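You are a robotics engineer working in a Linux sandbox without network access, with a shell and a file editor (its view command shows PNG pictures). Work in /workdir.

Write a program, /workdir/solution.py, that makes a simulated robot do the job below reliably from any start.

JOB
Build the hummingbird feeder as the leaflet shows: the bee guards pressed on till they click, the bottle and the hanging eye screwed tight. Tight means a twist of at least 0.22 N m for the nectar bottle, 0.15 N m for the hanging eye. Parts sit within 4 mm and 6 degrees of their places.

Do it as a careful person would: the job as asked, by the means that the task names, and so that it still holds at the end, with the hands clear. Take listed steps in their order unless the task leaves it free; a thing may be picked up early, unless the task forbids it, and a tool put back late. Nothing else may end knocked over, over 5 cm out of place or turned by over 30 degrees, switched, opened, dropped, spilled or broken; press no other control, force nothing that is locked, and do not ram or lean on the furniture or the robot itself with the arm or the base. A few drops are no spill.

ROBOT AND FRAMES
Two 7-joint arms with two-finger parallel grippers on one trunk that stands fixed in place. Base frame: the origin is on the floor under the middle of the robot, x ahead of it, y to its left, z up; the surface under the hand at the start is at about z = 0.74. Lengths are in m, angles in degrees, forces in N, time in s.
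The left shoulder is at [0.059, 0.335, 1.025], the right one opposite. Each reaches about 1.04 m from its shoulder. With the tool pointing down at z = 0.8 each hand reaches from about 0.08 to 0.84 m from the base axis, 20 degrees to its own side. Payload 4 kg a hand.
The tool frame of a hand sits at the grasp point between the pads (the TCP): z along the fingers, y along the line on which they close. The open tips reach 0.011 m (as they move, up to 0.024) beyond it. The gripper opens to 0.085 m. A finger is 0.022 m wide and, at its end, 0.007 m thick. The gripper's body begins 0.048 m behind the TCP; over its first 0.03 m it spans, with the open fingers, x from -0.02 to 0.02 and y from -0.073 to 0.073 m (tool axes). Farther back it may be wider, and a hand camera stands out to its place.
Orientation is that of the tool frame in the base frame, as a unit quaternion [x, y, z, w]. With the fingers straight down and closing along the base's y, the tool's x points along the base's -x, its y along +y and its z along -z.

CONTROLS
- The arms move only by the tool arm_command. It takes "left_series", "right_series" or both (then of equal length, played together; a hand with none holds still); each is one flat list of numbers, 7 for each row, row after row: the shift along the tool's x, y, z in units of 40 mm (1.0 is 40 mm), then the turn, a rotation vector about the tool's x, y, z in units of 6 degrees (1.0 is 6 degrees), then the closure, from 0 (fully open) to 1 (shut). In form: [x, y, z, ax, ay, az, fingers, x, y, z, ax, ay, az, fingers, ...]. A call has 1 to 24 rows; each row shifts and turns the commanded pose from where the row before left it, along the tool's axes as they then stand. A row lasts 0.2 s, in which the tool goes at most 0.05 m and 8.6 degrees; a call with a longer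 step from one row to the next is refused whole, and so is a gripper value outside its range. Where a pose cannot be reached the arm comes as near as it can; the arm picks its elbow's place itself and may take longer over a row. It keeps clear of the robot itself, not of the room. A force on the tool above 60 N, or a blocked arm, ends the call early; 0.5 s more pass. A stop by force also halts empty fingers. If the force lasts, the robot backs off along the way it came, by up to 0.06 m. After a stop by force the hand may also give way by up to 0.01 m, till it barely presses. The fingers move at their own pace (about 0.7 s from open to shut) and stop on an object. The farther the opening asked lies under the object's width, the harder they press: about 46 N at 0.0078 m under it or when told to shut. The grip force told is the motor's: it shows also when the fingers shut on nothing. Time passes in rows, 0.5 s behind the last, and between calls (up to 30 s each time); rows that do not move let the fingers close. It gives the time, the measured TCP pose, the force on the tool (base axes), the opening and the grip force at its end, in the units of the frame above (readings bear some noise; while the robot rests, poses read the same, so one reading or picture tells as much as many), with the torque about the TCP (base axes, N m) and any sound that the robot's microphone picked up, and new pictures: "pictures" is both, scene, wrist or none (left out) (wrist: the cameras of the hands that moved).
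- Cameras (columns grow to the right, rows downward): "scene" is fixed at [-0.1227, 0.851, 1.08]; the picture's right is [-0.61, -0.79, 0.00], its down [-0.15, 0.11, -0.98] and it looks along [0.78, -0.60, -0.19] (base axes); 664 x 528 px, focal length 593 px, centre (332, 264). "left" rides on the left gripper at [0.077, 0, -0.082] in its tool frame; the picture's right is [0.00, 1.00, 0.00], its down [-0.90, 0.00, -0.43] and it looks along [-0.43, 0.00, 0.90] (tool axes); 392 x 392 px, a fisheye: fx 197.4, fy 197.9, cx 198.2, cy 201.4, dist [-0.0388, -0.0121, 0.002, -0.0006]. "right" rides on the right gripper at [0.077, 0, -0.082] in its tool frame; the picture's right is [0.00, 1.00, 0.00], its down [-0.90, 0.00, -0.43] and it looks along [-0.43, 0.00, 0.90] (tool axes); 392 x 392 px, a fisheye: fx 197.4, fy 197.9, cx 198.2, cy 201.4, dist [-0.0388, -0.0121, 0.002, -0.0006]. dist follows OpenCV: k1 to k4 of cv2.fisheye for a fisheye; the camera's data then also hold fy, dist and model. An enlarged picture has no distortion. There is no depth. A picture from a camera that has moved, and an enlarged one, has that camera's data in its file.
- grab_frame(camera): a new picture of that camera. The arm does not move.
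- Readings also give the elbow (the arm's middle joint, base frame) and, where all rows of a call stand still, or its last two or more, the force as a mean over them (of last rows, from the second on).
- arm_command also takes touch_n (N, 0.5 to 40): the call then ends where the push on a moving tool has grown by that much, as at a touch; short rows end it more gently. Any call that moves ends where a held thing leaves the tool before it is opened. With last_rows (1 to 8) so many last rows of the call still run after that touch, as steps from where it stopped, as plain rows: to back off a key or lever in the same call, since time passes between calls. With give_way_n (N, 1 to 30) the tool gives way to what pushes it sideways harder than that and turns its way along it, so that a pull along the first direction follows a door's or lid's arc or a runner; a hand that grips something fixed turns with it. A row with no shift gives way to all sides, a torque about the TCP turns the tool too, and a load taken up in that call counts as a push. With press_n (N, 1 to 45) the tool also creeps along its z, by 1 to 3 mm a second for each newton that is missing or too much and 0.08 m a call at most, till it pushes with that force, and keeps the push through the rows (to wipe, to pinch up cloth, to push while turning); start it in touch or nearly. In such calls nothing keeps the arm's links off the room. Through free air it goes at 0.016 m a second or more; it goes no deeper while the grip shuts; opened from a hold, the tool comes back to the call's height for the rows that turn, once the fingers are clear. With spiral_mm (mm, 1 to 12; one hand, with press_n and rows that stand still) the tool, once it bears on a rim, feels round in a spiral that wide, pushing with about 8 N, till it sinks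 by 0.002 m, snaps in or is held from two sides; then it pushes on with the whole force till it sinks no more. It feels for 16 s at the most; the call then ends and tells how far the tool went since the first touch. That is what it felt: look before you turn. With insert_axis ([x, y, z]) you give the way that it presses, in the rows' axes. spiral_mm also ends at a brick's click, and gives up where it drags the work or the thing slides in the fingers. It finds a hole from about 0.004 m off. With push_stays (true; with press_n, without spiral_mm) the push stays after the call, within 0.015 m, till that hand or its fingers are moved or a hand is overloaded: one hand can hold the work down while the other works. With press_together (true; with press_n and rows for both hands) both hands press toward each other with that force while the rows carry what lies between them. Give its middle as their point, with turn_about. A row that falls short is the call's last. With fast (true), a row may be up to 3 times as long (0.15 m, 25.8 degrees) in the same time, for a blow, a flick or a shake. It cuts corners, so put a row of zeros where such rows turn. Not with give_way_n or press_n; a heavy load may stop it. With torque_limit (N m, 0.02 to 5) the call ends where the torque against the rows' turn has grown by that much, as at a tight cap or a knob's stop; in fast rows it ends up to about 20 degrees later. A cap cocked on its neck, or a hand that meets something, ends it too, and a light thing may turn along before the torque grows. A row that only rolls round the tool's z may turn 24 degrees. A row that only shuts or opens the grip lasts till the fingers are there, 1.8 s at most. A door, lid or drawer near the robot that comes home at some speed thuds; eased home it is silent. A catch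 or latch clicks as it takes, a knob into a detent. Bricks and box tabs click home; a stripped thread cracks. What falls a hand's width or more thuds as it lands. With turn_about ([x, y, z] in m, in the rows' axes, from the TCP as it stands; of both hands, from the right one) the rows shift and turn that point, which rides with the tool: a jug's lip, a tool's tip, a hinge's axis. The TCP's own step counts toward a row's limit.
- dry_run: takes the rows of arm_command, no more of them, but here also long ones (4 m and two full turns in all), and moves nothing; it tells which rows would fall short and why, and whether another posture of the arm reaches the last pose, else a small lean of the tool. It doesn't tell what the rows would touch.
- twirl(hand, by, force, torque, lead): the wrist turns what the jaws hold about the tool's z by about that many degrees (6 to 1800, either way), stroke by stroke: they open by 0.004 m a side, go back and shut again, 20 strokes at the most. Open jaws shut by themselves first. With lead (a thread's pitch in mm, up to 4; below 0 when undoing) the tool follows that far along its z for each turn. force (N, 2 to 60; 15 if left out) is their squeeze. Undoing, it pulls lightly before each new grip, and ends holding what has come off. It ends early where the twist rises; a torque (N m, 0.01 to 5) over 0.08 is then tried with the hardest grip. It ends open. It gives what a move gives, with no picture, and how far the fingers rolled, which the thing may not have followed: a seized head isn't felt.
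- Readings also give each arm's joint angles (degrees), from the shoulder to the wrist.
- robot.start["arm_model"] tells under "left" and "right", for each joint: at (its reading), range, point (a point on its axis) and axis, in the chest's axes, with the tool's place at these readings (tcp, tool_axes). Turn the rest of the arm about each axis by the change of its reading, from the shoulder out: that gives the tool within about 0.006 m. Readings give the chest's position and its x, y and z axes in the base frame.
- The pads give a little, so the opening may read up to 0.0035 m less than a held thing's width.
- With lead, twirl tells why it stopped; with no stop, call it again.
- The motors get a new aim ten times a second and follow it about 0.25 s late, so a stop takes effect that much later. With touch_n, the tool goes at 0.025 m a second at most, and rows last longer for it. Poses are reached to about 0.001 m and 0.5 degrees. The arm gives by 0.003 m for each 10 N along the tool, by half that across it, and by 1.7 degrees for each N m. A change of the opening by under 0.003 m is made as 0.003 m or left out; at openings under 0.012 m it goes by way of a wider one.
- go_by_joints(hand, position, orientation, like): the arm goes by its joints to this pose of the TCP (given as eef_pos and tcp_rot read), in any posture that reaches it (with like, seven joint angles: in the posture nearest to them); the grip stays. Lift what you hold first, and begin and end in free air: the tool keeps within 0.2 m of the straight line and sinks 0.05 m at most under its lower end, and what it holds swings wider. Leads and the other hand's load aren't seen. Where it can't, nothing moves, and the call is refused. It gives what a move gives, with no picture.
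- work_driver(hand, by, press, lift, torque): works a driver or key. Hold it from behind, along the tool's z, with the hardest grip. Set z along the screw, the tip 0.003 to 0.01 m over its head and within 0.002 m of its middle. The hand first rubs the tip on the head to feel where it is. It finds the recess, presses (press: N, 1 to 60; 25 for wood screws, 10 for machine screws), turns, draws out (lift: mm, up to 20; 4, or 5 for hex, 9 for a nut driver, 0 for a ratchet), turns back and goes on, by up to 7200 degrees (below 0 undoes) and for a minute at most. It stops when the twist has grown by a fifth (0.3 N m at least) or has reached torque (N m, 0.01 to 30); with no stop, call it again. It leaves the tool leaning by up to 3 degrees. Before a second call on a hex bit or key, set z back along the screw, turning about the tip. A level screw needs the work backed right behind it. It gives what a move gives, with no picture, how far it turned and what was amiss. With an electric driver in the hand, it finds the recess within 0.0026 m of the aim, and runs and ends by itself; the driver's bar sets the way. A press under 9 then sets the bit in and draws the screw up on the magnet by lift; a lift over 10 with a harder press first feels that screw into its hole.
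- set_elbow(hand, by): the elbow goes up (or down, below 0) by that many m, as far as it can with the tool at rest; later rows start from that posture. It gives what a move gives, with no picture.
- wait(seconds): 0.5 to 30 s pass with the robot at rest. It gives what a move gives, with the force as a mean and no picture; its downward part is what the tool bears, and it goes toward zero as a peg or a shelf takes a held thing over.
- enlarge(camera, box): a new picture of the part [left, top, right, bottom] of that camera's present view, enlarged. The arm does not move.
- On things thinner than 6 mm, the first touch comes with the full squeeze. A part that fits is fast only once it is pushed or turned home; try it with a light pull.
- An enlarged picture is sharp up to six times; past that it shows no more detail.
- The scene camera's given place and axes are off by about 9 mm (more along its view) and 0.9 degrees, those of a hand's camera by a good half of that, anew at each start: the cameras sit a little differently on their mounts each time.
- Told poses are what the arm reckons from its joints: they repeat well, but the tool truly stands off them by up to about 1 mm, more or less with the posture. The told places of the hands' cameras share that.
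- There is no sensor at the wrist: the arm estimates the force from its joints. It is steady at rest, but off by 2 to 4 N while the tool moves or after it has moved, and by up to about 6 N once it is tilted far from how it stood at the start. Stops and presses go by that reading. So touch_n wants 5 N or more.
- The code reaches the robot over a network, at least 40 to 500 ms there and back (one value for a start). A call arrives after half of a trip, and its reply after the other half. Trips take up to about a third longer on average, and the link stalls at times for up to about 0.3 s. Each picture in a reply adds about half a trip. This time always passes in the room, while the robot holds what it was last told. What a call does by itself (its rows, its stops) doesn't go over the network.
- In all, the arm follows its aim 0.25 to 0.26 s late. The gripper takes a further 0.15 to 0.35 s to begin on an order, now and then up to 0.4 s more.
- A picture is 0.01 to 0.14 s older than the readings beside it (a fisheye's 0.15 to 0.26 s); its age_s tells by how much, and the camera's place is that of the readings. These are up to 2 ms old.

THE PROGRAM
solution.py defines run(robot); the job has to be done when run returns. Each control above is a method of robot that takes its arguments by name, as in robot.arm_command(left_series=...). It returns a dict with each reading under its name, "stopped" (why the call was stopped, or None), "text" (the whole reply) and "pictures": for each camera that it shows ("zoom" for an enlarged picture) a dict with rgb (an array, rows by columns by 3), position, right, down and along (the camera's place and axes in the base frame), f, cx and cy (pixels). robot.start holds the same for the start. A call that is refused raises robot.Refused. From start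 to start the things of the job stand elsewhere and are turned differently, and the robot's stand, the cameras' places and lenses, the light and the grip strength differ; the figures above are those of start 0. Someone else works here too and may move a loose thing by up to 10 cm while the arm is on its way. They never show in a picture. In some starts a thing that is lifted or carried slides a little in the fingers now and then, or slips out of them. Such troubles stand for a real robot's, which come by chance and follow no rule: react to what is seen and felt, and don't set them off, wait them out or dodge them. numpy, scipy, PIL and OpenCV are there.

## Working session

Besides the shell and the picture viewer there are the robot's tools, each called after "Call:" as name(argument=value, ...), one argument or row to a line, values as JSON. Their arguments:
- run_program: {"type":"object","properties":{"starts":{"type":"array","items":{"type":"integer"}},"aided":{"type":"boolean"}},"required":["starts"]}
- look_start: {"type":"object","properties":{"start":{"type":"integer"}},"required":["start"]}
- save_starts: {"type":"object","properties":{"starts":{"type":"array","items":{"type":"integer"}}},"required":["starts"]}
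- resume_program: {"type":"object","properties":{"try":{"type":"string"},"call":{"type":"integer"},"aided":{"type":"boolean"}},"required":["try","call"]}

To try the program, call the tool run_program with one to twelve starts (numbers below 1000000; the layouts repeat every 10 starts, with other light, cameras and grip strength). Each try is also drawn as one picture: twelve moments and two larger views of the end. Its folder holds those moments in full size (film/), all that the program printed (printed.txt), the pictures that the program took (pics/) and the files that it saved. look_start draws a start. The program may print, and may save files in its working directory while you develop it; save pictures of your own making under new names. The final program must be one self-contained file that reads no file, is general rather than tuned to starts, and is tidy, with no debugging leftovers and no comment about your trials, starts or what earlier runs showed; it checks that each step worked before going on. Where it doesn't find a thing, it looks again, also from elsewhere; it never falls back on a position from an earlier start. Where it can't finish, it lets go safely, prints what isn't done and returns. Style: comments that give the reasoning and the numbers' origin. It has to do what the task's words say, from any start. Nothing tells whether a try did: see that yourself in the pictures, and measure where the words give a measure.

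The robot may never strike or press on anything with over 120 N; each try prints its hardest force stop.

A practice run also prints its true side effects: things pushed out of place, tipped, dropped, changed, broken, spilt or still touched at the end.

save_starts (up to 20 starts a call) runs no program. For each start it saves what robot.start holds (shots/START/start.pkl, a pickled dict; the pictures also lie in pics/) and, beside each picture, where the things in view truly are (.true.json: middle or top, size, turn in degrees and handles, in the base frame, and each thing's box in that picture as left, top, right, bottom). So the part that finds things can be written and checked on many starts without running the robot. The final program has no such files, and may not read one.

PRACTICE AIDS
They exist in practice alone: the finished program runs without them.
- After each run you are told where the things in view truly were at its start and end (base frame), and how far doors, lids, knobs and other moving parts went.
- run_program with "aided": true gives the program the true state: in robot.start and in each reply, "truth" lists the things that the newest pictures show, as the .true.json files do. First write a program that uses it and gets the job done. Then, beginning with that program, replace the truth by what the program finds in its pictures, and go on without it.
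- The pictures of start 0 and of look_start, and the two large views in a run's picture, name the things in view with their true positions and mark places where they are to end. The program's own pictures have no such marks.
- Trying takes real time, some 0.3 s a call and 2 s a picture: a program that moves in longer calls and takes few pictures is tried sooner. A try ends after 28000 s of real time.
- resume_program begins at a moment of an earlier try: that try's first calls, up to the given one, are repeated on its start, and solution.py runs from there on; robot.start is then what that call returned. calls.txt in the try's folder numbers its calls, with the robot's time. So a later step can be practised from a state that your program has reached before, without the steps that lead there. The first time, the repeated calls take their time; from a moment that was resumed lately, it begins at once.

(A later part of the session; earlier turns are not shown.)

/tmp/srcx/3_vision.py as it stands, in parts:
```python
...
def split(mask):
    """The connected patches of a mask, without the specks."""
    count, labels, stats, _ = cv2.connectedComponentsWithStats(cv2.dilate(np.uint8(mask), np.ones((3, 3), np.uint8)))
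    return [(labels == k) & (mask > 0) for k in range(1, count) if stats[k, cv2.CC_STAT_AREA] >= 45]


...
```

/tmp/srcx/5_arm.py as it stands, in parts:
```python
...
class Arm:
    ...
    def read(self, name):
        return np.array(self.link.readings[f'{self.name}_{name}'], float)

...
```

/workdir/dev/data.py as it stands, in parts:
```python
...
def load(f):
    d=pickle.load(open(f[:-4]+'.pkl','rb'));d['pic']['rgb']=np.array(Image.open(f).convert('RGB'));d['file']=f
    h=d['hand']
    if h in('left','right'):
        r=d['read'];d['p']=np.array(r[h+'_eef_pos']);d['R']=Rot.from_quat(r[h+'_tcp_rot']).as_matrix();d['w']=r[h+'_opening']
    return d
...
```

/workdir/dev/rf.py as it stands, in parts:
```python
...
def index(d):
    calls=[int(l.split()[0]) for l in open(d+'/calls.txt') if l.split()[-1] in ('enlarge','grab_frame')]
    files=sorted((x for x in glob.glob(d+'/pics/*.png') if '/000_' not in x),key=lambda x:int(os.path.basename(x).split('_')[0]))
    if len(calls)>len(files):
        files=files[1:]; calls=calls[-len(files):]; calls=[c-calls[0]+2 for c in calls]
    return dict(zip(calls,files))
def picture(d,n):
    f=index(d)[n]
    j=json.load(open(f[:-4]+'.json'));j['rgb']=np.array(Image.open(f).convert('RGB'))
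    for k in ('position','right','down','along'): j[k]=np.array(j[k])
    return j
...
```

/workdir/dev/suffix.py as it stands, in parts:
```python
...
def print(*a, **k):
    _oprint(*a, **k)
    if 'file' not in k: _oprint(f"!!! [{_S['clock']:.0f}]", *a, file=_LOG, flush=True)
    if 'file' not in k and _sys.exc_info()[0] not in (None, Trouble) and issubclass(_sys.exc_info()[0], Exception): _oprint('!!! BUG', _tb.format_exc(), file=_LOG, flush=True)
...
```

Call:
run_program(
  starts=[200,201,202,203,204,205,206,207,208,209],
)

```text
start 200: the program ran to its end; ended at 1070 s after 612 calls; force stops 0; side effects: none; picture: runs/039_start200/film.png
truly, at the start (base frame, m): feeder base middle [0.72, 0.257, 0.767], turned 91.0 degrees; perch ring middle [0.74, 0.492, 0.747], turned -136.0 degrees; gasket middle [0.534, 0.274, 0.743], turned 100.0 degrees; feeder flower middle [0.585, 0.01, 0.747], turned 26.0 degrees; feeder flower middle [0.715, -0.046, 0.747], turned 58.0 degrees; feeder flower middle [0.66, -0.252, 0.747], turned 138.0 degrees; feeder flower middle [0.551, -0.096, 0.747], turned 89.0 degrees; feeder flower middle [0.691, -0.178, 0.747], turned -15.0 degrees; ant moat middle [0.706, 0.077, 0.75], turned -106.0 degrees; bee guard middle [0.521, -0.144, 0.747], turned -50.0 degrees; bee guard middle [0.511, 0.224, 0.747], turned 60.0 degrees; bee guard middle [0.817, -0.052, 0.747], turned 140.0 degrees; bee guard middle [0.763, -0.11, 0.747], turned 180.0 degrees; bee guard middle [0.497, 0.055, 0.747], turned -147.0 degrees; nectar bottle middle [0.58, 0.196, 0.769], turned -86.0 degrees; hanging eye middle [0.636, -0.055, 0.748], turned -54.0 degrees
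truly, at the end (base frame, m): feeder base middle [0.704, 0.245, 0.767], turned 25.0 degrees; perch ring middle [0.703, 0.245, 0.755], turned 98.0 degrees; feeder flower middle [0.67, 0.213, 0.777], turned -46.0 degrees; feeder flower middle [0.664, 0.267, 0.777], turned 25.0 degrees; feeder flower middle [0.724, 0.203, 0.777], turned 96.0 degrees; feeder flower middle [0.75, 0.251, 0.777], turned 96.0 degrees; feeder flower middle [0.713, 0.29, 0.777], turned -47.0 degrees; ant moat middle [0.704, 0.245, 0.901], turned -171.0 degrees; bee guard middle [0.723, 0.203, 0.792], turned -114.0 degrees; bee guard middle [0.664, 0.268, 0.792], turned 8.0 degrees; bee guard middle [0.67, 0.214, 0.792], turned 80.0 degrees; bee guard middle [0.714, 0.29, 0.792], turned 130.0 degrees; bee guard middle [0.75, 0.25, 0.792], turned 148.0 degrees; nectar bottle middle [0.704, 0.245, 0.848], turned -133.0 degrees; hanging eye middle [0.704, 0.245, 0.933], turned -20.0 degrees
The feeder is built.

start 201: the program ran to its end; ended at 868 s after 616 calls; force stops 0; side effects: none; picture: runs/039_start201/film.png
truly, at the start (base frame, m): feeder base middle [0.626, 0.237, 0.767], turned -2.0 degrees; perch ring middle [0.687, 0.497, 0.747], turned 41.0 degrees; gasket middle [0.59, 0.118, 0.743], turned -75.0 degrees; feeder flower middle [0.703, 0.107, 0.747], turned -171.0 degrees; feeder flower middle [0.547, -0.004, 0.747], turned -20.0 degrees; feeder flower middle [0.615, -0.274, 0.747], turned 170.0 degrees; feeder flower middle [0.709, -0.27, 0.747], turned -161.0 degrees; feeder flower middle [0.563, -0.123, 0.747], turned 166.0 degrees; ant moat middle [0.703, -0.202, 0.75], turned -178.0 degrees; bee guard middle [0.641, -0.226, 0.747],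 turned -74.0 degrees; bee guard middle [0.723, -0.077, 0.747], turned 175.0 degrees; bee guard middle [0.813, 0.177, 0.747], turned -59.0 degrees; bee guard middle [0.716, -0.139, 0.747], turned 88.0 degrees; bee guard middle [0.761, -0.083, 0.747], turned -113.0 degrees; nectar bottle middle [0.843, 0.014, 0.769], turned -118.0 degrees; hanging eye middle [0.611, 0.003, 0.748], turned 84.0 degrees
truly, at the end (base frame, m): feeder base middle [0.644, 0.231, 0.767], turned -68.0 degrees; perch ring middle [0.644, 0.231, 0.755], turned -67.0 degrees; gasket middle [0.644, 0.232, 0.773], turned -164.0 degrees; feeder flower middle [0.647, 0.186, 0.777], turned 148.0 degrees; feeder flower middle [0.668, 0.271, 0.777], turned -140.0 degrees; feeder flower middle [0.601, 0.213, 0.777], turned -140.0 degrees; feeder flower middle [0.688, 0.22, 0.777], turned 77.0 degrees; feeder flower middle [0.614, 0.266, 0.777], turned 148.0 degrees; ant moat middle [0.645, 0.232, 0.901], turned 156.0 degrees; bee guard middle [0.601, 0.214, 0.792], turned -103.0 degrees; bee guard middle [0.688, 0.22, 0.792], turned 86.0 degrees; bee guard middle [0.647, 0.185, 0.792], turned -145.0 degrees; bee guard middle [0.614, 0.266, 0.792], turned 32.0 degrees; bee guard middle [0.668, 0.27, 0.792], turned 161.0 degrees; nectar bottle middle [0.644, 0.231, 0.848], turned 2.0 degrees; hanging eye middle [0.644, 0.231, 0.933], turned -163.0 degrees
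gasket: stopped in row 1 (left hand): the held thing left the tool; the commanded pose is now the measured one
The feeder is built.

start 202: the program ran to its end; ended at 844 s after 574 calls; force stops 0; side effects: none; picture: runs/039_start202/film.png
truly, at the start (base frame, m): feeder base middle [0.749, 0.257, 0.767], turned 78.0 degrees; perch ring middle [0.663, 0.594, 0.747], turned -72.0 degrees; gasket middle [0.531, 0.283, 0.743], turned 111.0 degrees; feeder flower middle [0.618, -0.018, 0.747], turned -31.0 degrees; feeder flower middle [0.668, 0.135, 0.747], turned -19.0 degrees; feeder flower middle [0.54, -0.031, 0.747], turned -40.0 degrees; feeder flower middle [0.892, 0.005, 0.747], turned -42.0 degrees; feeder flower middle [0.672, -0.077, 0.747], turned 163.0 degrees; ant moat middle [0.73, -0.224, 0.75], turned -21.0 degrees; bee guard middle [0.503, 0.147, 0.747], turned 48.0 degrees; bee guard middle [0.541, 0.144, 0.747], turned -100.0 degrees; bee guard middle [0.726, -0.067, 0.747], turned -117.0 degrees; bee guard middle [0.792, 0.054, 0.747], turned 92.0 degrees; bee guard middle [0.583, -0.212, 0.747], turned -7.0 degrees; nectar bottle middle [0.607, 0.267, 0.769], turned -86.0 degrees; hanging eye middle [0.637, -0.259, 0.748], turned 25.0 degrees
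truly, at the end (base frame, m): feeder base middle [0.718, 0.255, 0.767], turned 11.0 degrees; perch ring middle [0.719, 0.256, 0.755], turned -132.0 degrees; gasket middle [0.718, 0.255, 0.773], turned 120.0 degrees; feeder flower middle [0.764, 0.249, 0.777], turned 12.0 degrees; feeder flower middle [0.727, 0.21, 0.777], turned -131.0 degrees; feeder flower middle [0.678, 0.232, 0.777], turned -132.0 degrees; feeder flower middle [0.738, 0.297, 0.777], turned -133.0 degrees; feeder flower middle [0.685, 0.286, 0.777], turned 156.0 degrees; ant moat middle [0.718, 0.256, 0.901], turned -55.0 degrees; bee guard middle [0.678, 0.233, 0.792], turned -23.0 degrees; bee guard middle [0.727, 0.209, 0.792], turned 177.0 degrees; bee guard middle [0.764, 0.249, 0.792], turned 164.0 degrees; bee guard middle [0.738, 0.296, 0.792], turned 13.0 degrees; bee guard middle [0.685, 0.286, 0.792], turned -40.0 degrees; nectar bottle middle [0.718, 0.255, 0.848], turned 29.0 degrees; hanging eye middle [0.718, 0.255, 0.933], turned -98.0 degrees
The feeder is built.

start 203: the program ran to its end; ended at 869 s after 644 calls; force stops 0; side effects: none; picture: runs/039_start203/film.png
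truly, at the start (base frame, m): feeder base middle [0.748, 0.214, 0.767], turned 87.0 degrees; perch ring middle [0.608, 0.479, 0.747], turned 81.0 degrees; gasket middle [0.595, 0.206, 0.743], turned 160.0 degrees; feeder flower middle [0.562, 0.268, 0.747], turned -116.0 degrees; feeder flower middle [0.739, -0.105, 0.747], turned 84.0 degrees; feeder flower middle [0.635, 0.1, 0.747], turned 102.0 degrees; feeder flower middle [0.518, -0.289, 0.747], turned -133.0 degrees; feeder flower middle [0.795, -0.204, 0.747], turned -172.0 degrees; ant moat middle [0.562, 0.09, 0.75], turned -48.0 degrees; bee guard middle [0.476, 0.326, 0.747], turned -58.0 degrees; bee guard middle [0.529, -0.105, 0.747], turned 63.0 degrees; bee guard middle [0.729, -0.156, 0.747], turned 90.0 degrees; bee guard middle [0.604, -0.186, 0.747], turned 173.0 degrees; bee guard middle [0.6, -0.254, 0.747], turned 95.0 degrees; nectar bottle middle [0.769, 0.032, 0.769], turned 71.0 degrees; hanging eye middle [0.672, -0.126, 0.748], turned 82.0 degrees
truly, at the end (base frame, m): feeder base middle [0.71, 0.222, 0.767], turned 24.0 degrees; perch ring middle [0.71, 0.222, 0.755], turned -120.0 degrees; gasket middle [0.71, 0.223, 0.773], turned -92.0 degrees; feeder flower middle [0.755, 0.227, 0.777], turned -121.0 degrees; feeder flower middle [0.728, 0.18, 0.777], turned 24.0 degrees; feeder flower middle [0.719, 0.267, 0.777], turned 97.0 degrees; feeder flower middle [0.671, 0.246, 0.777], turned -120.0 degrees; feeder flower middle [0.676, 0.192, 0.777], turned 24.0 degrees; ant moat middle [0.71, 0.223, 0.901], turned -99.0 degrees; bee guard middle [0.676, 0.192, 0.792], turned -115.0 degrees; bee guard middle [0.756, 0.227, 0.792], turned -1.0 degrees; bee guard middle [0.67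, 0.246, 0.792], turned 39.0 degrees; bee guard middle [0.728, 0.18, 0.792], turned 121.0 degrees; bee guard middle [0.72, 0.267, 0.792], turned 74.0 degrees; nectar bottle middle [0.71, 0.222, 0.848], turned -148.0 degrees; hanging eye middle [0.71, 0.222, 0.933], turned 95.0 degrees
The feeder is built.

start 204: the program ran to its end; ended at 1073 s after 616 calls; force stops 0; side effects: none; picture: runs/039_start204/film.png
truly, at the start (base frame, m): feeder base middle [0.756, 0.242, 0.767], turned 43.0 degrees; perch ring middle [0.704, 0.548, 0.747], turned -25.0 degrees; gasket middle [0.503, 0.443, 0.743], turned 20.0 degrees; feeder flower middle [0.518, -0.117, 0.747], turned -110.0 degrees; feeder flower middle [0.535, 0.248, 0.747], turned -134.0 degrees; feeder flower middle [0.746, 0.083, 0.747], turned -112.0 degrees; feeder flower middle [0.609, 0.059, 0.747], turned 142.0 degrees; feeder flower middle [0.689, 0.009, 0.747], turned 64.0 degrees; ant moat middle [0.652, -0.075, 0.75], turned -63.0 degrees; bee guard middle [0.596, 0.227, 0.747], turned 136.0 degrees; bee guard middle [0.688, 0.078, 0.747], turned 162.0 degrees; bee guard middle [0.719, -0.069, 0.747], turned 5.0 degrees; bee guard middle [0.865, -0.049, 0.747], turned -87.0 degrees; bee guard middle [0.787, -0.055, 0.747], turned 29.0 degrees; nectar bottle middle [0.484, 0.154, 0.769], turned 6.0 degrees; hanging eye middle [0.545, 0.025, 0.748], turned 69.0 degrees
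truly, at the end (base frame, m): feeder base middle [0.708, 0.232, 0.767], turned -33.0 degrees; perch ring middle [0.707, 0.232, 0.755], turned -105.0 degrees; gasket middle [0.709, 0.231, 0.773], turned 4.0 degrees; feeder flower middle [0.664, 0.243, 0.777], turned -105.0 degrees; feeder flower middle [0.751, 0.248, 0.777], turned 111.0 degrees; feeder flower middle [0.737, 0.196, 0.777], turned -104.0 degrees; feeder flower middle [0.684, 0.193, 0.777], turned 38.0 degrees; feeder flower middle [0.706, 0.277, 0.777], turned -32.0 degrees; ant moat middle [0.708, 0.232, 0.901], turned -116.0 degrees; bee guard middle [0.751, 0.248, 0.792], turned 114.0 degrees; bee guard middle [0.706, 0.278, 0.792], turned 96.0 degrees; bee guard middle [0.737, 0.196, 0.792], turned -46.0 degrees; bee guard middle [0.683, 0.193, 0.792], turned -139.0 degrees; bee guard middle [0.664, 0.244, 0.792], turned 1.0 degrees; nectar bottle middle [0.708, 0.232, 0.848], turned -133.0 degrees; hanging eye middle [0.709, 0.232, 0.933], turned 155.0 degrees
bee guard: the fingers missed the bee guard
The feeder is built.

start 205: the program ran to its end; ended at 1240 s after 836 calls; force stops 0; side effects: none; picture: runs/039_start205/film.png
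truly, at the start (base frame, m): feeder base middle [0.686, 0.282, 0.767], turned -66.0 degrees; perch ring middle [0.702, 0.534, 0.747], turned -28.0 degrees; gasket middle [0.533, 0.35, 0.743], turned -172.0 degrees; feeder flower middle [0.537, 0.187, 0.747], turned -174.0 degrees; feeder flower middle [0.505, 0.28, 0.747], turned 6.0 degrees; feeder flower middle [0.569, -0.253, 0.747], turned -72.0 degrees; feeder flower middle [0.684, -0.283, 0.747], turned -26.0 degrees; feeder flower middle [0.574, 0.073, 0.747], turned -89.0 degrees; ant moat middle [0.543, -0.153, 0.75], turned 108.0 degrees; bee guard middle [0.798, 0.122, 0.747], turned 131.0 degrees; bee guard middle [0.601, -0.093, 0.747], turned 39.0 degrees; bee guard middle [0.674, -0.015, 0.747], turned 41.0 degrees; bee guard middle [0.725, -0.126, 0.747], turned 147.0 degrees; bee guard middle [0.508, -0.299, 0.747], turned -51.0 degrees; nectar bottle middle [0.693, 0.093, 0.769], turned -33.0 degrees; hanging eye middle [0.831, -0.112, 0.748], turned 10.0 degrees
truly, at the end (base frame, m): feeder base middle [0.706, 0.273, 0.767], turned -135.0 degrees; perch ring middle [0.708, 0.273, 0.755], turned -134.0 degrees; gasket middle [0.706, 0.273, 0.773], turned 117.0 degrees; feeder flower middle [0.674, 0.305, 0.777], turned 153.0 degrees; feeder flower middle [0.727, 0.314, 0.777], turned -134.0 degrees; feeder flower middle [0.665, 0.251, 0.777], turned -65.0 degrees; feeder flower middle [0.752, 0.266, 0.777], turned -134.0 degrees; feeder flower middle [0.714, 0.227, 0.777], turned -134.0 degrees; ant moat middle [0.707, 0.273, 0.901], turned 106.0 degrees; bee guard middle [0.727, 0.314, 0.792], turned 109.0 degrees; bee guard middle [0.752, 0.265, 0.792], turned -42.0 degrees; bee guard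 middle [0.714, 0.227, 0.792], turned -41.0 degrees; bee guard middle [0.674, 0.305, 0.792], turned 80.0 degrees; bee guard middle [0.665, 0.252, 0.792], turned -101.0 degrees; nectar bottle middle [0.706, 0.273, 0.848], turned 27.0 degrees; hanging eye middle [0.706, 0.273, 0.933], turned -20.0 degrees
flower: stopped in row 4 (left hand): the held thing left the tool; the commanded pose is now the measured one
bee guard: stopped in row 9 (left hand): the held thing left the tool; the commanded pose is now the measured one
bee guard: the bee guard is not where it was seen
bee guard: the bee guard looks different each time
bee guard: the bee guard looks different each time
bee guard: the bee guard looks different each time
bee guard: the bee guard looks different each time
The feeder is built.

start 206: the program ran to its end; ended at 786 s after 610 calls; force stops 0; side effects: none; picture: runs/039_start206/film.png
truly, at the start (base frame, m): feeder base middle [0.672, 0.134, 0.767], turned 6.0 degrees; perch ring middle [0.702, 0.499, 0.747], turned 91.0 degrees; gasket middle [0.546, 0.281, 0.743], turned 102.0 degrees; feeder flower middle [0.532, -0.21, 0.747], turned 173.0 degrees; feeder flower middle [0.627, -0.385, 0.747], turned -6.0 degrees; feeder flower middle [0.769, -0.172, 0.747], turned -109.0 degrees; feeder flower middle [0.553, -0.312, 0.747], turned 106.0 degrees; feeder flower middle [0.933, -0.194, 0.747], turned -164.0 degrees; ant moat middle [0.537, 0.053, 0.75], turned -64.0 degrees; bee guard middle [0.705, -0.228, 0.747], turned -26.0 degrees; bee guard middle [0.561, -0.136, 0.747], turned -78.0 degrees; bee guard middle [0.693, 0.021, 0.747], turned -164.0 degrees; bee guard middle [0.657, -0.014, 0.747], turned -151.0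 degrees; bee guard middle [0.658, -0.233, 0.747], turned 136.0 degrees; nectar bottle middle [0.528, -0.04, 0.769], turned -174.0 degrees; hanging eye middle [0.751, -0.073, 0.748], turned 42.0 degrees
truly, at the end (base frame, m): feeder base middle [0.689, 0.129, 0.767], turned -58.0 degrees; perch ring middle [0.689, 0.128, 0.755], turned -56.0 degrees; gasket middle [0.689, 0.129, 0.773], turned -82.0 degrees; feeder flower middle [0.706, 0.172, 0.777], turned 159.0 degrees; feeder flower middle [0.735, 0.125, 0.777], turned 14.0 degrees; feeder flower middle [0.654, 0.157, 0.777], turned -130.0 degrees; feeder flower middle [0.7, 0.084, 0.777], turned 86.0 degrees; feeder flower middle [0.65, 0.104, 0.777], turned 86.0 degrees; ant moat middle [0.688, 0.129, 0.901], turned -126.0 degrees; bee guard middle [0.65, 0.104, 0.792], turned -80.0 degrees; bee guard middle [0.706, 0.171, 0.792], turned -153.0 degrees; bee guard middle [0.7, 0.084, 0.792], turned 120.0 degrees; bee guard middle [0.735, 0.126, 0.792], turned 135.0 degrees; bee guard middle [0.654, 0.158, 0.792], turned 77.0 degrees; nectar bottle middle [0.689, 0.129, 0.848], turned 13.0 degrees; hanging eye middle [0.689, 0.128, 0.933], turned 79.0 degrees
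The feeder is built.

start 207: the program ran to its end; ended at 908 s after 643 calls; force stops 0; side effects: none; picture: runs/039_start207/film.png
truly, at the start (base frame, m): feeder base middle [0.749, 0.142, 0.767], turned 24.0 degrees; perch ring middle [0.686, 0.417, 0.747], turned -15.0 degrees; gasket middle [0.57, 0.147, 0.743], turned -119.0 degrees; feeder flower middle [0.602, 0.064, 0.747], turned 132.0 degrees; feeder flower middle [0.53, 0.071, 0.747], turned 110.0 degrees; feeder flower middle [0.823, -0.001, 0.747], turned -113.0 degrees; feeder flower middle [0.65, -0.276, 0.747], turned -7.0 degrees; feeder flower middle [0.591, -0.18, 0.747], turned -66.0 degrees; ant moat middle [0.659, -0.1, 0.75], turned 74.0 degrees; bee guard middle [0.595, 0.244, 0.747], turned -83.0 degrees; bee guard middle [0.581, -0.033, 0.747], turned 135.0 degrees; bee guard middle [0.546, -0.077, 0.747], turned -171.0 degrees; bee guard middle [0.72, -0.078, 0.747], turned 132.0 degrees; bee guard middle [0.656, -0.201, 0.747], turned -143.0 degrees; nectar bottle middle [0.764, -0.29, 0.769], turned 107.0 degrees; hanging eye middle [0.718, -0.001, 0.748], turned 26.0 degrees
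truly, at the end (base frame, m): feeder base middle [0.691, 0.146, 0.767], turned -44.0 degrees; perch ring middle [0.692, 0.148, 0.755], turned -114.0 degrees; gasket middle [0.691, 0.146, 0.773], turned -136.0 degrees; feeder flower middle [0.697, 0.192, 0.777], turned 29.0 degrees; feeder flower middle [0.713, 0.106, 0.777], turned 101.0 degrees; feeder flower middle [0.736, 0.155, 0.777], turned 101.0 degrees; feeder flower middle [0.66, 0.113, 0.777], turned -117.0 degrees; feeder flower middle [0.65, 0.166, 0.777], turned -46.0 degrees; ant moat middle [0.691, 0.146, 0.901], turned 12.0 degrees; bee guard middle [0.713, 0.106, 0.792], turned -139.0 degrees; bee guard middle [0.737, 0.154, 0.792], turned 73.0 degrees; bee guard middle [0.698, 0.192, 0.792], turned 157.0 degrees; bee guard middle [0.65, 0.166, 0.792], turned 40.0 degrees; bee guard middle [0.66, 0.113, 0.792], turned 170.0 degrees; nectar bottle middle [0.691, 0.146, 0.848], turned 176.0 degrees; hanging eye middle [0.691, 0.146, 0.933], turned 83.0 degrees
The feeder is built.

start 208: the program ran to its end; ended at 1294 s after 923 calls; force stops 0; side effects: none; picture: runs/039_start208/film.png
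truly, at the start (base frame, m): feeder base middle [0.714, 0.18, 0.767], turned -113.0 degrees; perch ring middle [0.716, 0.415, 0.747], turned -4.0 degrees; gasket middle [0.554, 0.389, 0.743], turned 96.0 degrees; feeder flower middle [0.762, -0.166, 0.747], turned 100.0 degrees; feeder flower middle [0.568, 0.052, 0.747], turned 164.0 degrees; feeder flower middle [0.541, 0.12, 0.747], turned 1.0 degrees; feeder flower middle [0.875, -0.25, 0.747], turned -42.0 degrees; feeder flower middle [0.653, -0.414, 0.747], turned -107.0 degrees; ant moat middle [0.583, -0.166, 0.75], turned 41.0 degrees; bee guard middle [0.717, -0.246, 0.747], turned -147.0 degrees; bee guard middle [0.637, -0.262, 0.747], turned 65.0 degrees; bee guard middle [0.814, -0.325, 0.747], turned 173.0 degrees; bee guard middle [0.505, -0.211, 0.747], turned 68.0 degrees; bee guard middle [0.559, -0.297, 0.747], turned 92.0 degrees; nectar bottle middle [0.751, -0.004, 0.769], turned -42.0 degrees; hanging eye middle [0.689, -0.167, 0.748], turned -79.0 degrees
truly, at the end (base frame, m): feeder base middle [0.648, 0.169, 0.767], turned -178.0 degrees; perch ring middle [0.647, 0.169, 0.755], turned -33.0 degrees; feeder flower middle [0.677, 0.133, 0.777], turned 110.0 degrees; feeder flower middle [0.623, 0.131, 0.777], turned 39.0 degrees; feeder flower middle [0.646, 0.214, 0.777], turned -34.0 degrees; feeder flower middle [0.691, 0.185, 0.777], turned -106.0 degrees; feeder flower middle [0.604, 0.18, 0.777], turned -106.0 degrees; ant moat middle [0.649, 0.169, 0.901], turned 33.0 degrees; bee guard middle [0.692, 0.185, 0.792], turned 176.0 degrees; bee guard middle [0.647, 0.215, 0.792], turned 74.0 degrees; bee guard middle [0.604, 0.181, 0.792], turned 123.0 degrees; bee guard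 middle [0.623, 0.13, 0.792], turned 166.0 degrees; bee guard middle [0.677, 0.132, 0.792], turned 87.0 degrees; nectar bottle middle [0.648, 0.169, 0.848], turned -3.0 degrees; hanging eye middle [0.648, 0.169, 0.933], turned 7.0 degrees
perch ring: the feeder has been moved up to other parts
bee guard: stopped in row 5 (left hand): the held thing left the tool; the commanded pose is now the measured one
bee guard: the bee guard looks different each time
bee guard: the bee guard looks different each time
bee guard: the bee guard looks different each time
bee guard: the bee guard is not where it was seen
bee guard: the bee guard is not where it was seen
The feeder is built.

start 209: the program ran to its end; ended at 759 s after 600 calls; force stops 0; side effects: none; picture: runs/039_start209/film.png
truly, at the start (base frame, m): feeder base middle [0.69, 0.2, 0.767], turned -90.0 degrees; perch ring middle [0.743, 0.448, 0.747], turned 51.0 degrees; gasket middle [0.53, 0.447, 0.743], turned -104.0 degrees; feeder flower middle [0.522, 0.115, 0.747], turned -104.0 degrees; feeder flower middle [0.57, -0.306, 0.747], turned 89.0 degrees; feeder flower middle [0.848, -0.001, 0.747], turned -114.0 degrees; feeder flower middle [0.693, -0.205, 0.747], turned -10.0 degrees; feeder flower middle [0.566, -0.074, 0.747], turned 84.0 degrees; ant moat middle [0.528, 0.202, 0.75], turned 23.0 degrees; bee guard middle [0.663, -0.094, 0.747], turned 50.0 degrees; bee guard middle [0.826, 0.151, 0.747], turned -96.0 degrees; bee guard middle [0.589, 0.047, 0.747], turned 92.0 degrees; bee guard middle [0.566, 0.087, 0.747], turned -174.0 degrees; bee guard middle [0.576, 0.002, 0.747], turned -103.0 degrees; nectar bottle middle [0.726, 0.041, 0.769], turned 20.0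 degrees; hanging eye middle [0.506, -0.038, 0.748], turned 137.0 degrees
truly, at the end (base frame, m): feeder base middle [0.702, 0.195, 0.767], turned -150.0 degrees; perch ring middle [0.7, 0.194, 0.755], turned -6.0 degrees; gasket middle [0.701, 0.196, 0.773], turned -78.0 degrees; feeder flower middle [0.678, 0.235, 0.777], turned -150.0 degrees; feeder flower middle [0.744, 0.177, 0.777], turned 138.0 degrees; feeder flower middle [0.657, 0.185, 0.777], turned -77.0 degrees; feeder flower middle [0.732, 0.23, 0.777], turned -78.0 degrees; feeder flower middle [0.697, 0.149, 0.777], turned 67.0 degrees; ant moat middle [0.701, 0.196, 0.901], turned -28.0 degrees; bee guard middle [0.697, 0.15, 0.792], turned -46.0 degrees; bee guard middle [0.657, 0.186, 0.792], turned 177.0 degrees; bee guard middle [0.744, 0.177, 0.792], turned -4.0 degrees; bee guard middle [0.679, 0.235, 0.792], turned 119.0 degrees; bee guard middle [0.732, 0.23, 0.792], turned -151.0 degrees; nectar bottle middle [0.702, 0.195, 0.848], turned -25.0 degrees; hanging eye middle [0.702, 0.195, 0.933], turned 145.0 degrees
gasket: the fingers missed the gasket
The feeder is built.
```

```bash
cd /workdir; ls runs/039_start205 | head; ls runs/039_start205/pics | wc -l; cat runs/039_start205/printed.txt; grep -n "left the tool" runs/039_start205/calls.txt runs/039_start208/calls.txt | cut -c1-200; sed -n 1,5p runs/039_start205/calls.txt | cut -c1-200; cat dev/rf.py | head -40
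```

```text
calls.txt
film
film.png
pics
printed.txt
solution.py
454
flower: stopped in row 4 (left hand): the held thing left the tool; the commanded pose is now the measured one
bee guard: stopped in row 9 (left hand): the held thing left the tool; the commanded pose is now the measured one
bee guard: the bee guard is not where it was seen
bee guard: the bee guard looks different each time
bee guard: the bee guard looks different each time
bee guard: the bee guard looks different each time
bee guard: the bee guard looks different each time
The feeder is built.
1 7.5 s go_by_joints
2 17.2 s go_by_joints
3 17.4 s grab_frame
4 17.8 s enlarge
5 18.1 s enlarge
"""Replay tools for the fits of real runs."""
import sys,glob,json,pickle,os,time
from PIL import Image
exec(''.join(open(f).read() for f in sorted(glob.glob('/workdir/src/[1234]_*.py'))))
def records(run,start):
    out=[]
    with open(f'/workdir/runs/{run}_start{start}/fits.pkl','rb') as f:
        while True:
            try: r=pickle.load(f)
            except Exception: break
            r['dir']=f'/workdir/runs/{run}_start{start}';r['start']=start;out.append(r)
    return out
@lru_cache
def index(d):
    calls=[int(l.split()[0]) for l in open(d+'/calls.txt') if l.split()[-1] in ('enlarge','grab_frame')]
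    files=sorted((x for x in glob.glob(d+'/pics/*.png') if '/000_' not in x),key=lambda x:int(os.path.basename(x).split('_')[0]))
    if len(calls)>len(files):
        files=files[1:]; calls=calls[-len(files):]; calls=[c-calls[0]+2 for c in calls]
    return dict(zip(calls,files))
def picture(d,n):
    f=index(d)[n]
    j=json.load(open(f[:-4]+'.json'));j['rgb']=np.array(Image.open(f).convert('RGB'))
    for k in ('position','right','down','along'): j[k]=np.array(j[k])
    return j
def view_of(r,hidden=True):
    v=View(picture(r['dir'],r['n']),Pose(*r['tool']),r['opening'],np.zeros(6),r.get('gains',1))
    v.eye,v.axes=r['eye'],r['axes']
    if hidden and r['hidden'] is not None:
        v.hidden=np.unpackbits(r['hidden'])[:v.size[0]*v.size[1]].reshape(v.size[::-1]).astype(np.uint8)
    return v
def draw(v,items,k=1.5,text=''):
    im=cv2.resize(v.picture['rgb'],None,fx=k,fy=k,interpolation=cv2.INTER_CUBIC)
    hid=cv2.resize(v.hidden,im.shape[1::-1],interpolation=cv2.INTER_NEAREST)
    cs,_=cv2.findContours(hid,cv2.RETR_LIST,cv2.CHAIN_APPROX_NONE);cv2.drawContours(im,cs,-1,(255,0,255),1)
    for shape,pose in items:
        for c in outline(v,shape,pose,4.0):
            off,w=find_edges(v,c,2.0)
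            for u,o,ww in zip(c.pixels,off,w):
                col=(0,255,255) if abs(o)<1.5 and ww>0.5 else (0,0,255) if ww<0.5 else (255,128,0)
                cv2.circle(im,tuple(int(x) for x in (u+0.5)*k*16-8),14,col,-1,cv2.LINE_AA,4)
```

```bash
cd /workdir; export OMP_NUM_THREADS=1 OPENBLAS_NUM_THREADS=1; cat > /tmp/ls.py <<'EOF'
import sys; sys.argv=sys.argv[:3]
exec(open('/workdir/dev/rf.py').read().split("def view_of")[0])
d=f'/workdir/runs/{sys.argv[1]}_start{sys.argv[2]}'
ix=index(d)
out=[]
for n,f in ix.items():
    j=json.load(open(f[:-4]+'.json'))
    p=np.array(j['position']);a=np.array(j['along']); 
    hit=p+a*(0.75-p[2])/a[2]
    out.append(f"{n}:{os.path.basename(f)[4:5]}({hit[0]:.2f},{hit[1]:.2f},h{p[2]-0.74:.2f})")
print(' '.join(o for o in out if 'z(' in o and 330<int(o.split(':')[0])<700))
EOF
python3 /tmp/ls.py 039 205
```

```text
331:z(0.68,0.31,h0.20) 332:z(0.68,0.31,h0.20) 333:z(0.68,0.31,h0.20) 348:z(0.55,0.14,h0.41) 349:z(0.55,0.14,h0.41) 350:z(0.55,0.14,h0.41) 351:z(0.55,0.14,h0.41) 356:z(0.53,-0.11,h0.20) 362:z(0.57,0.01,h0.19) 380:z(0.59,-0.01,h0.30) 385:z(0.60,-0.03,h0.20) 391:z(0.54,0.02,h0.12) 397:z(0.61,-0.01,h0.20) 403:z(0.54,0.02,h0.12) 409:z(0.59,-0.01,h0.30) 414:z(0.54,-0.15,h0.31) 419:z(0.83,-0.11,h0.29) 425:z(0.70,0.09,h0.31) 430:z(0.58,-0.00,h0.31) 435:z(0.60,-0.02,h0.20) 441:z(0.54,0.02,h0.12) 447:z(0.60,-0.03,h0.20) 453:z(0.54,0.02,h0.12) 459:z(0.59,-0.01,h0.30) 464:z(0.61,-0.00,h0.20) 470:z(0.54,0.02,h0.12) 476:z(0.59,-0.03,h0.20) 482:z(0.54,0.02,h0.12) 488:z(0.59,-0.01,h0.30) 493:z(0.60,-0.02,h0.20) 499:z(0.54,0.02,h0.12) 505:z(0.59,-0.03,h0.20) 511:z(0.54,0.02,h0.12) 517:z(0.59,-0.01,h0.30) 522:z(0.59,-0.01,h0.19) 528:z(0.54,0.02,h0.12) 534:z(0.61,-0.02,h0.20) 555:z(0.66,0.46,h0.20) 568:z(0.62,0.47,h0.20) 575:z(0.70,0.24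,h0.20) 576:z(0.70,0.24,h0.20) 592:z(0.74,0.06,h0.20) 605:z(0.65,0.58,h0.25) 613:z(0.72,0.19,h0.26) 614:z(0.72,0.19,h0.26) 639:z(0.67,0.28,h0.23) 641:z(0.67,0.30,h0.23) 643:z(0.68,0.30,h0.23) 645:z(0.70,0.30,h0.23) 650:z(0.69,0.25,h0.23) 668:z(0.67,0.24,h0.27) 669:z(0.67,0.24,h0.27) 675:z(0.54,-0.18,h0.20) 680:z(0.70,0.27,h0.32) 681:z(0.70,0.27,h0.32) 682:z(0.70,0.27,h0.32) 690:z(0.72,0.24,h0.33) 691:z(0.72,0.24,h0.33) 697:z(0.85,-0.07,h0.19)
```

```bash
cd /workdir; export OMP_NUM_THREADS=1 OPENBLAS_NUM_THREADS=1; cat > /tmp/mt.py <<'EOF'
import sys
A=sys.argv[1:]
exec(open('/workdir/dev/rf.py').read().split("def view_of")[0])
d=f'/workdir/runs/{A[0]}_start{A[1]}'; cols=int(A[2]); w=int(A[3])
ims=[]
for n in A[4:]:
    im=picture(d,int(n))['rgb']; im=cv2.resize(im,(w,w),interpolation=cv2.INTER_AREA); cv2.putText(im,n,(4,16),0,0.5,(255,0,255),1); ims.append(im)
while len(ims)%cols: ims.append(np.zeros_like(ims[0]))
Image.fromarray(np.vstack([np.hstack(ims[i:i+cols]) for i in range(0,len(ims),cols)])).save('/tmp/m.png')
EOF
python3 /tmp/mt.py 039 205 4 260 362 385 391 397 403 435 441 534; python3 /tmp/ls.py 039 208
```

```text
335:z(0.46,-0.13,h0.12) 341:z(0.51,-0.14,h0.30) 346:z(0.69,-0.16,h0.29) 351:z(0.76,-0.01,h0.31) 356:z(0.58,-0.17,h0.31) 363:z(0.64,-0.26,h0.29) 368:z(0.81,-0.32,h0.29) 375:z(0.53,-0.15,h0.20) 381:z(0.46,-0.13,h0.12) 387:z(0.52,-0.16,h0.20) 393:z(0.46,-0.13,h0.12) 399:z(0.51,-0.14,h0.30) 404:z(0.52,-0.15,h0.20) 410:z(0.46,-0.13,h0.12) 416:z(0.52,-0.16,h0.20) 422:z(0.46,-0.13,h0.12) 428:z(0.51,-0.14,h0.30) 433:z(0.52,-0.15,h0.20) 439:z(0.46,-0.13,h0.12) 445:z(0.53,-0.14,h0.20) 458:z(0.66,-0.30,h0.20) 463:z(0.61,0.20,h0.21) 464:z(0.61,0.20,h0.21) 465:z(0.61,0.20,h0.21) 480:z(0.57,-0.34,h0.20) 486:z(0.70,0.18,h0.20) 487:z(0.70,0.18,h0.20) 501:z(0.75,-0.28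,h0.20) 507:z(0.67,0.21,h0.20) 508:z(0.67,0.21,h0.20) 518:z(0.67,0.21,h0.20) 519:z(0.67,0.21,h0.20) 532:z(0.61,0.29,h0.19) 550:z(0.62,0.37,h0.30) 555:z(0.67,0.35,h0.20) 559:z(0.70,0.30,h0.19) 574:z(0.63,0.41,h0.28) 579:z(0.69,-0.17,h0.29) 584:z(0.76,-0.00,h0.31) 589:z(0.59,-0.17,h0.29) 596:z(0.82,-0.32,h0.29) 603:z(0.62,0.39,h0.31) 608:z(0.65,0.38,h0.20) 612:z(0.60,0.35,h0.12) 616:z(0.65,0.38,h0.20) 620:z(0.60,0.34,h0.20) 633:z(0.62,0.47,h0.20) 640:z(0.67,0.13,h0.20) 641:z(0.67,0.13,h0.20) 659:z(0.85,-0.32,h0.20) 673:z(0.63,-0.02,h0.20) 678:z(0.62,0.14,h0.20) 679:z(0.62,0.14,h0.20) 680:z(0.62,0.14,h0.20) 695:z(0.79,-0.04,h0.21)
```

View /tmp/m.png

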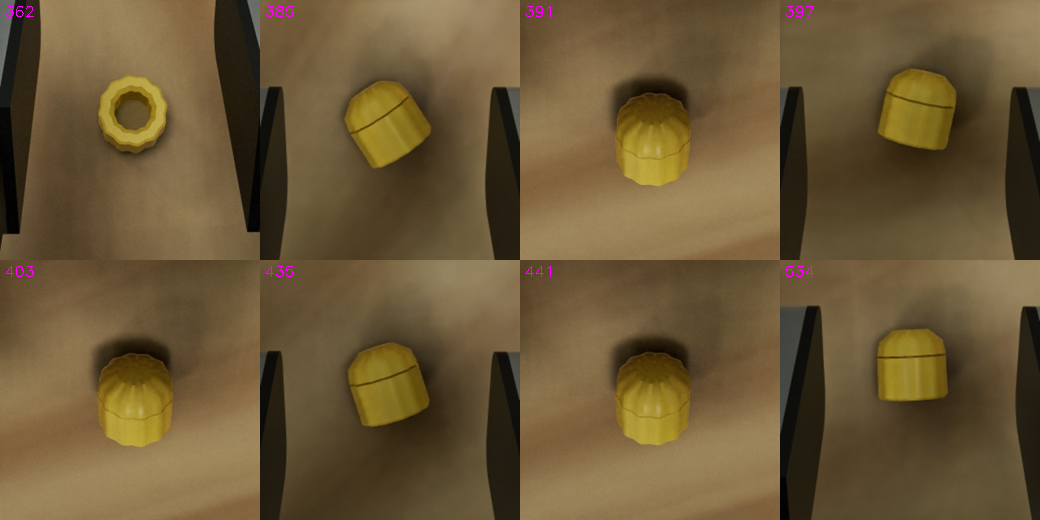

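```bash
cd /workdir; export OMP_NUM_THREADS=1 OPENBLAS_NUM_THREADS=1; sed -n 1,125p src/3_vision.py
```

```text
# ------------------------------------------------------------------ vision

class View:
    """One picture of a hand camera, with the camera's place and colours corrected."""
    WOOD = np.array([155, 125, 77])   # the table as an average camera shows it

    def __init__(self, picture, tool, opening, mount, gains=1):
        self.picture, self.tool, self.opening = picture, tool, opening
        self.size = np.array(picture['rgb'].shape[1::-1])
        self.focal = np.array([picture['f'], picture.get('fy', picture['f'])])
        self.middle = np.array([picture['cx'], picture['cy']])
        self.lens = picture['dist'] if picture.get('model') == 'fisheye' else None
        self.mount(mount)
        self.smooth = cv2.GaussianBlur(np.float32(picture['rgb'] * gains), (0, 0), 0.8)
        # Ratios of the channels hardly change in the hand's shadow. The 4 keeps noise in the dark small.
        log = np.log(self.smooth + 4)
        self.redness = log[..., 0] - log[..., 1]
        self.yellowness = log[..., 1] - log[..., 2]
        self.tints = {}

    def mount(self, error):
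        """Corrects the told place of the camera by a shift and a turn in the tool's axes."""
        told = np.array([self.picture[name] for name in ('right', 'down', 'along')])
        self.eye = self.picture['position'] + self.tool.R @ error[:3]
        self.axes = told @ spin(self.tool.R @ error[3:]).T

    def balance(self):
        """The gains that take out the camera's colour cast. Most of the table ahead of the hand is bare wood."""
        ahead = np.stack(np.meshgrid(np.linspace(0.04, 0.3, 40), np.linspace(-0.2, 0.2, 40), [0]), -1).reshape(-1, 3)
        return self.WOOD / np.median(pick(self.smooth, self.project(self.tool.p * FLAT + UP * TABLE + ahead)), axis=0)

    @cached_property
    def hidden(self):
        """Mask of what the hand covers, and of the dark corners round a fisheye picture."""
        mask = self.paint([box(*ranges) for ranges in hand_boxes(self.opening)], self.tool, 1)
        if self.lens is not None:
            columns, rows = np.meshgrid(*map(np.arange, self.size))
            mask[np.hypot(columns - self.middle[0], rows - self.middle[1]) > 1.03 * self.focal[0]] = 1
        return mask

    def project(self, points):
        d = (np.asarray(points) - self.eye) @ self.axes.T
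        if self.lens is None:
            return d[..., :2] / np.maximum(d[..., 2:], 0.005) * self.focal + self.middle
        side = np.linalg.norm(d[..., :2], axis=-1, keepdims=True) + 1e-12
        angle = np.arctan2(side, d[..., 2:])
        bent = angle * np.polyval([*self.lens[::-1], 1], angle ** 2)
        return d[..., :2] / side * bent * self.focal + self.middle

    def meet(self, pixel, height):
        """Where the ray through that pixel reaches that height."""
        flat = (np.asarray(pixel, float) - self.middle) / self.focal
        if self.lens is not None:
            flat = cv2.fisheye.undistortPoints(flat.reshape(1, 1, 2), np.eye(3), np.array(self.lens))[0, 0]
        ray = flat @ self.axes[:2] + self.axes[2]
        return self.eye + ray * (height - self.eye[2]) / min(ray[2], -1e-3)

    def scale(self, point):
        """Pixels per metre at that point."""
        step = self.project([point, point + self.axes[0] * MM, point + self.axes[1] * MM])
        return float(np.linalg.norm(step[1:] - step[0], axis=1).mean() / MM)

    def tint(self, colour):
        """How well each pixel fits that colour: about 0 on wood, about 1 on the part."""
        if colour not in self.tints:
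            # (redness, yellowness): wood (0.21, 0.48), white (0.05, 0.1), red (over 0.8, 0.05),
            # yellow and brass (0.3, over 1), green (under -0.2, 0.4), the bottle's wall (0.3, 0.15).
            a, b, rgb = self.redness, self.yellowness, self.smooth
            tint = {
                'red': lambda: (a - 0.4 * b - 0.15) / 0.5,
                'yellow': lambda: (b + 1.5 * np.minimum(a, 0) - 0.58) / 0.5,
                'green': lambda: (0.15 - a) / 0.35,
                'white': lambda: (0.44 - np.hypot(a - 0.05, b - 0.08)) / 0.3 * ramp(rgb[..., 2], 25, 45),
                'black': lambda: np.log(100 / (rgb[..., 0] + 8)) / 0.7,
                'clear': lambda: (0.42 - b) / 0.2,
                'wood': lambda: (0.24 - np.hypot(a - 0.22, (b - 0.52) * 0.8)) / 0.1,
                'shade': lambda: np.log(rgb @ [0.5, 1, 1] + 50) / 0.1,
            }[colour]().astype(np.float32)
            self.tints[colour] = tint if colour in ('shade', 'black') else np.clip(tint, -0.2, 1.6)
        return self.tints[colour]

    def patches(self, colour):
        """Masks of the connected patches that are clearly of that colour."""
        a, b = self.redness, self.yellowness
        mask = {
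            'red': lambda: self.tint('red') > 0.7,
            'yellow': lambda: self.tint('yellow') > 0.5,
            'green': lambda: (a < -0.02) & (b > 0.25),
            'white': lambda: (self.tint('white') > 0.85) & (a < 0.15) & (self.smooth[..., 0] > 60),
            'black': lambda: (self.tint('black') > 0.6) & (np.abs(a) < 0.25) & (b < 0.36),
            'clear': lambda: (b < 0.3) & (a > 0.14) & (a < 0.7),
        }[colour]() & (self.hidden == 0)
        mask = mask.astype(np.uint8)
        if colour == 'clear':   # the blurred rim of every red thing has this colour too
            mask = cv2.morphologyEx(mask, cv2.MORPH_OPEN, np.ones((4, 4), np.uint8))
        return split(mask)

    def area(self, colour):
        """All those patches in one mask."""
        return np.any([np.zeros(self.hidden.shape, bool), *self.patches(colour)], axis=0)

    def paint(self, solids, pose, grow=0):
        """Mask of the solids at that pose, grown by so many pixels."""
        mask = np.zeros(self.size[::-1], np.uint8)
        for solid in solids:
            hull = cv2.convexHull(np.clip(self.project(pose(solid)) * 16, -1e5, 1e5).astype(np.int32))
            cv2.fillConvexPoly(mask, hull, 1, shift=4)
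        return cv2.dilate(mask, np.ones((2 * grow + 1,) * 2, np.uint8)) if grow else mask

    def hide(self, shape, pose):
        """Leaves a part in the fingers out of all later searches in this picture."""
        own = np.any([self.tint(colour) > 0.3 for colour in shape.solids], axis=0)
        self.hidden |= cv2.dilate(self.paint(shape.pieces, pose, 3) & own, np.ones((5, 5), np.uint8))

    def sees(self, pixels):
        """Whether these pixels lie in the picture and are not hidden by the hand."""
        inside = np.all((pixels > 2) & (pixels < self.size - 3), axis=-1)
        return inside & (pick(self.hidden, pixels) == 0)


def split(mask):
    """The connected patches of a mask, without the specks."""
    count, labels, stats, _ = cv2.connectedComponentsWithStats(cv2.dilate(np.uint8(mask), np.ones((3, 3), np.uint8)))
    return [(labels == k) & (mask > 0) for k in range(1, count) if stats[k, cv2.CC_STAT_AREA] >= 45]
```

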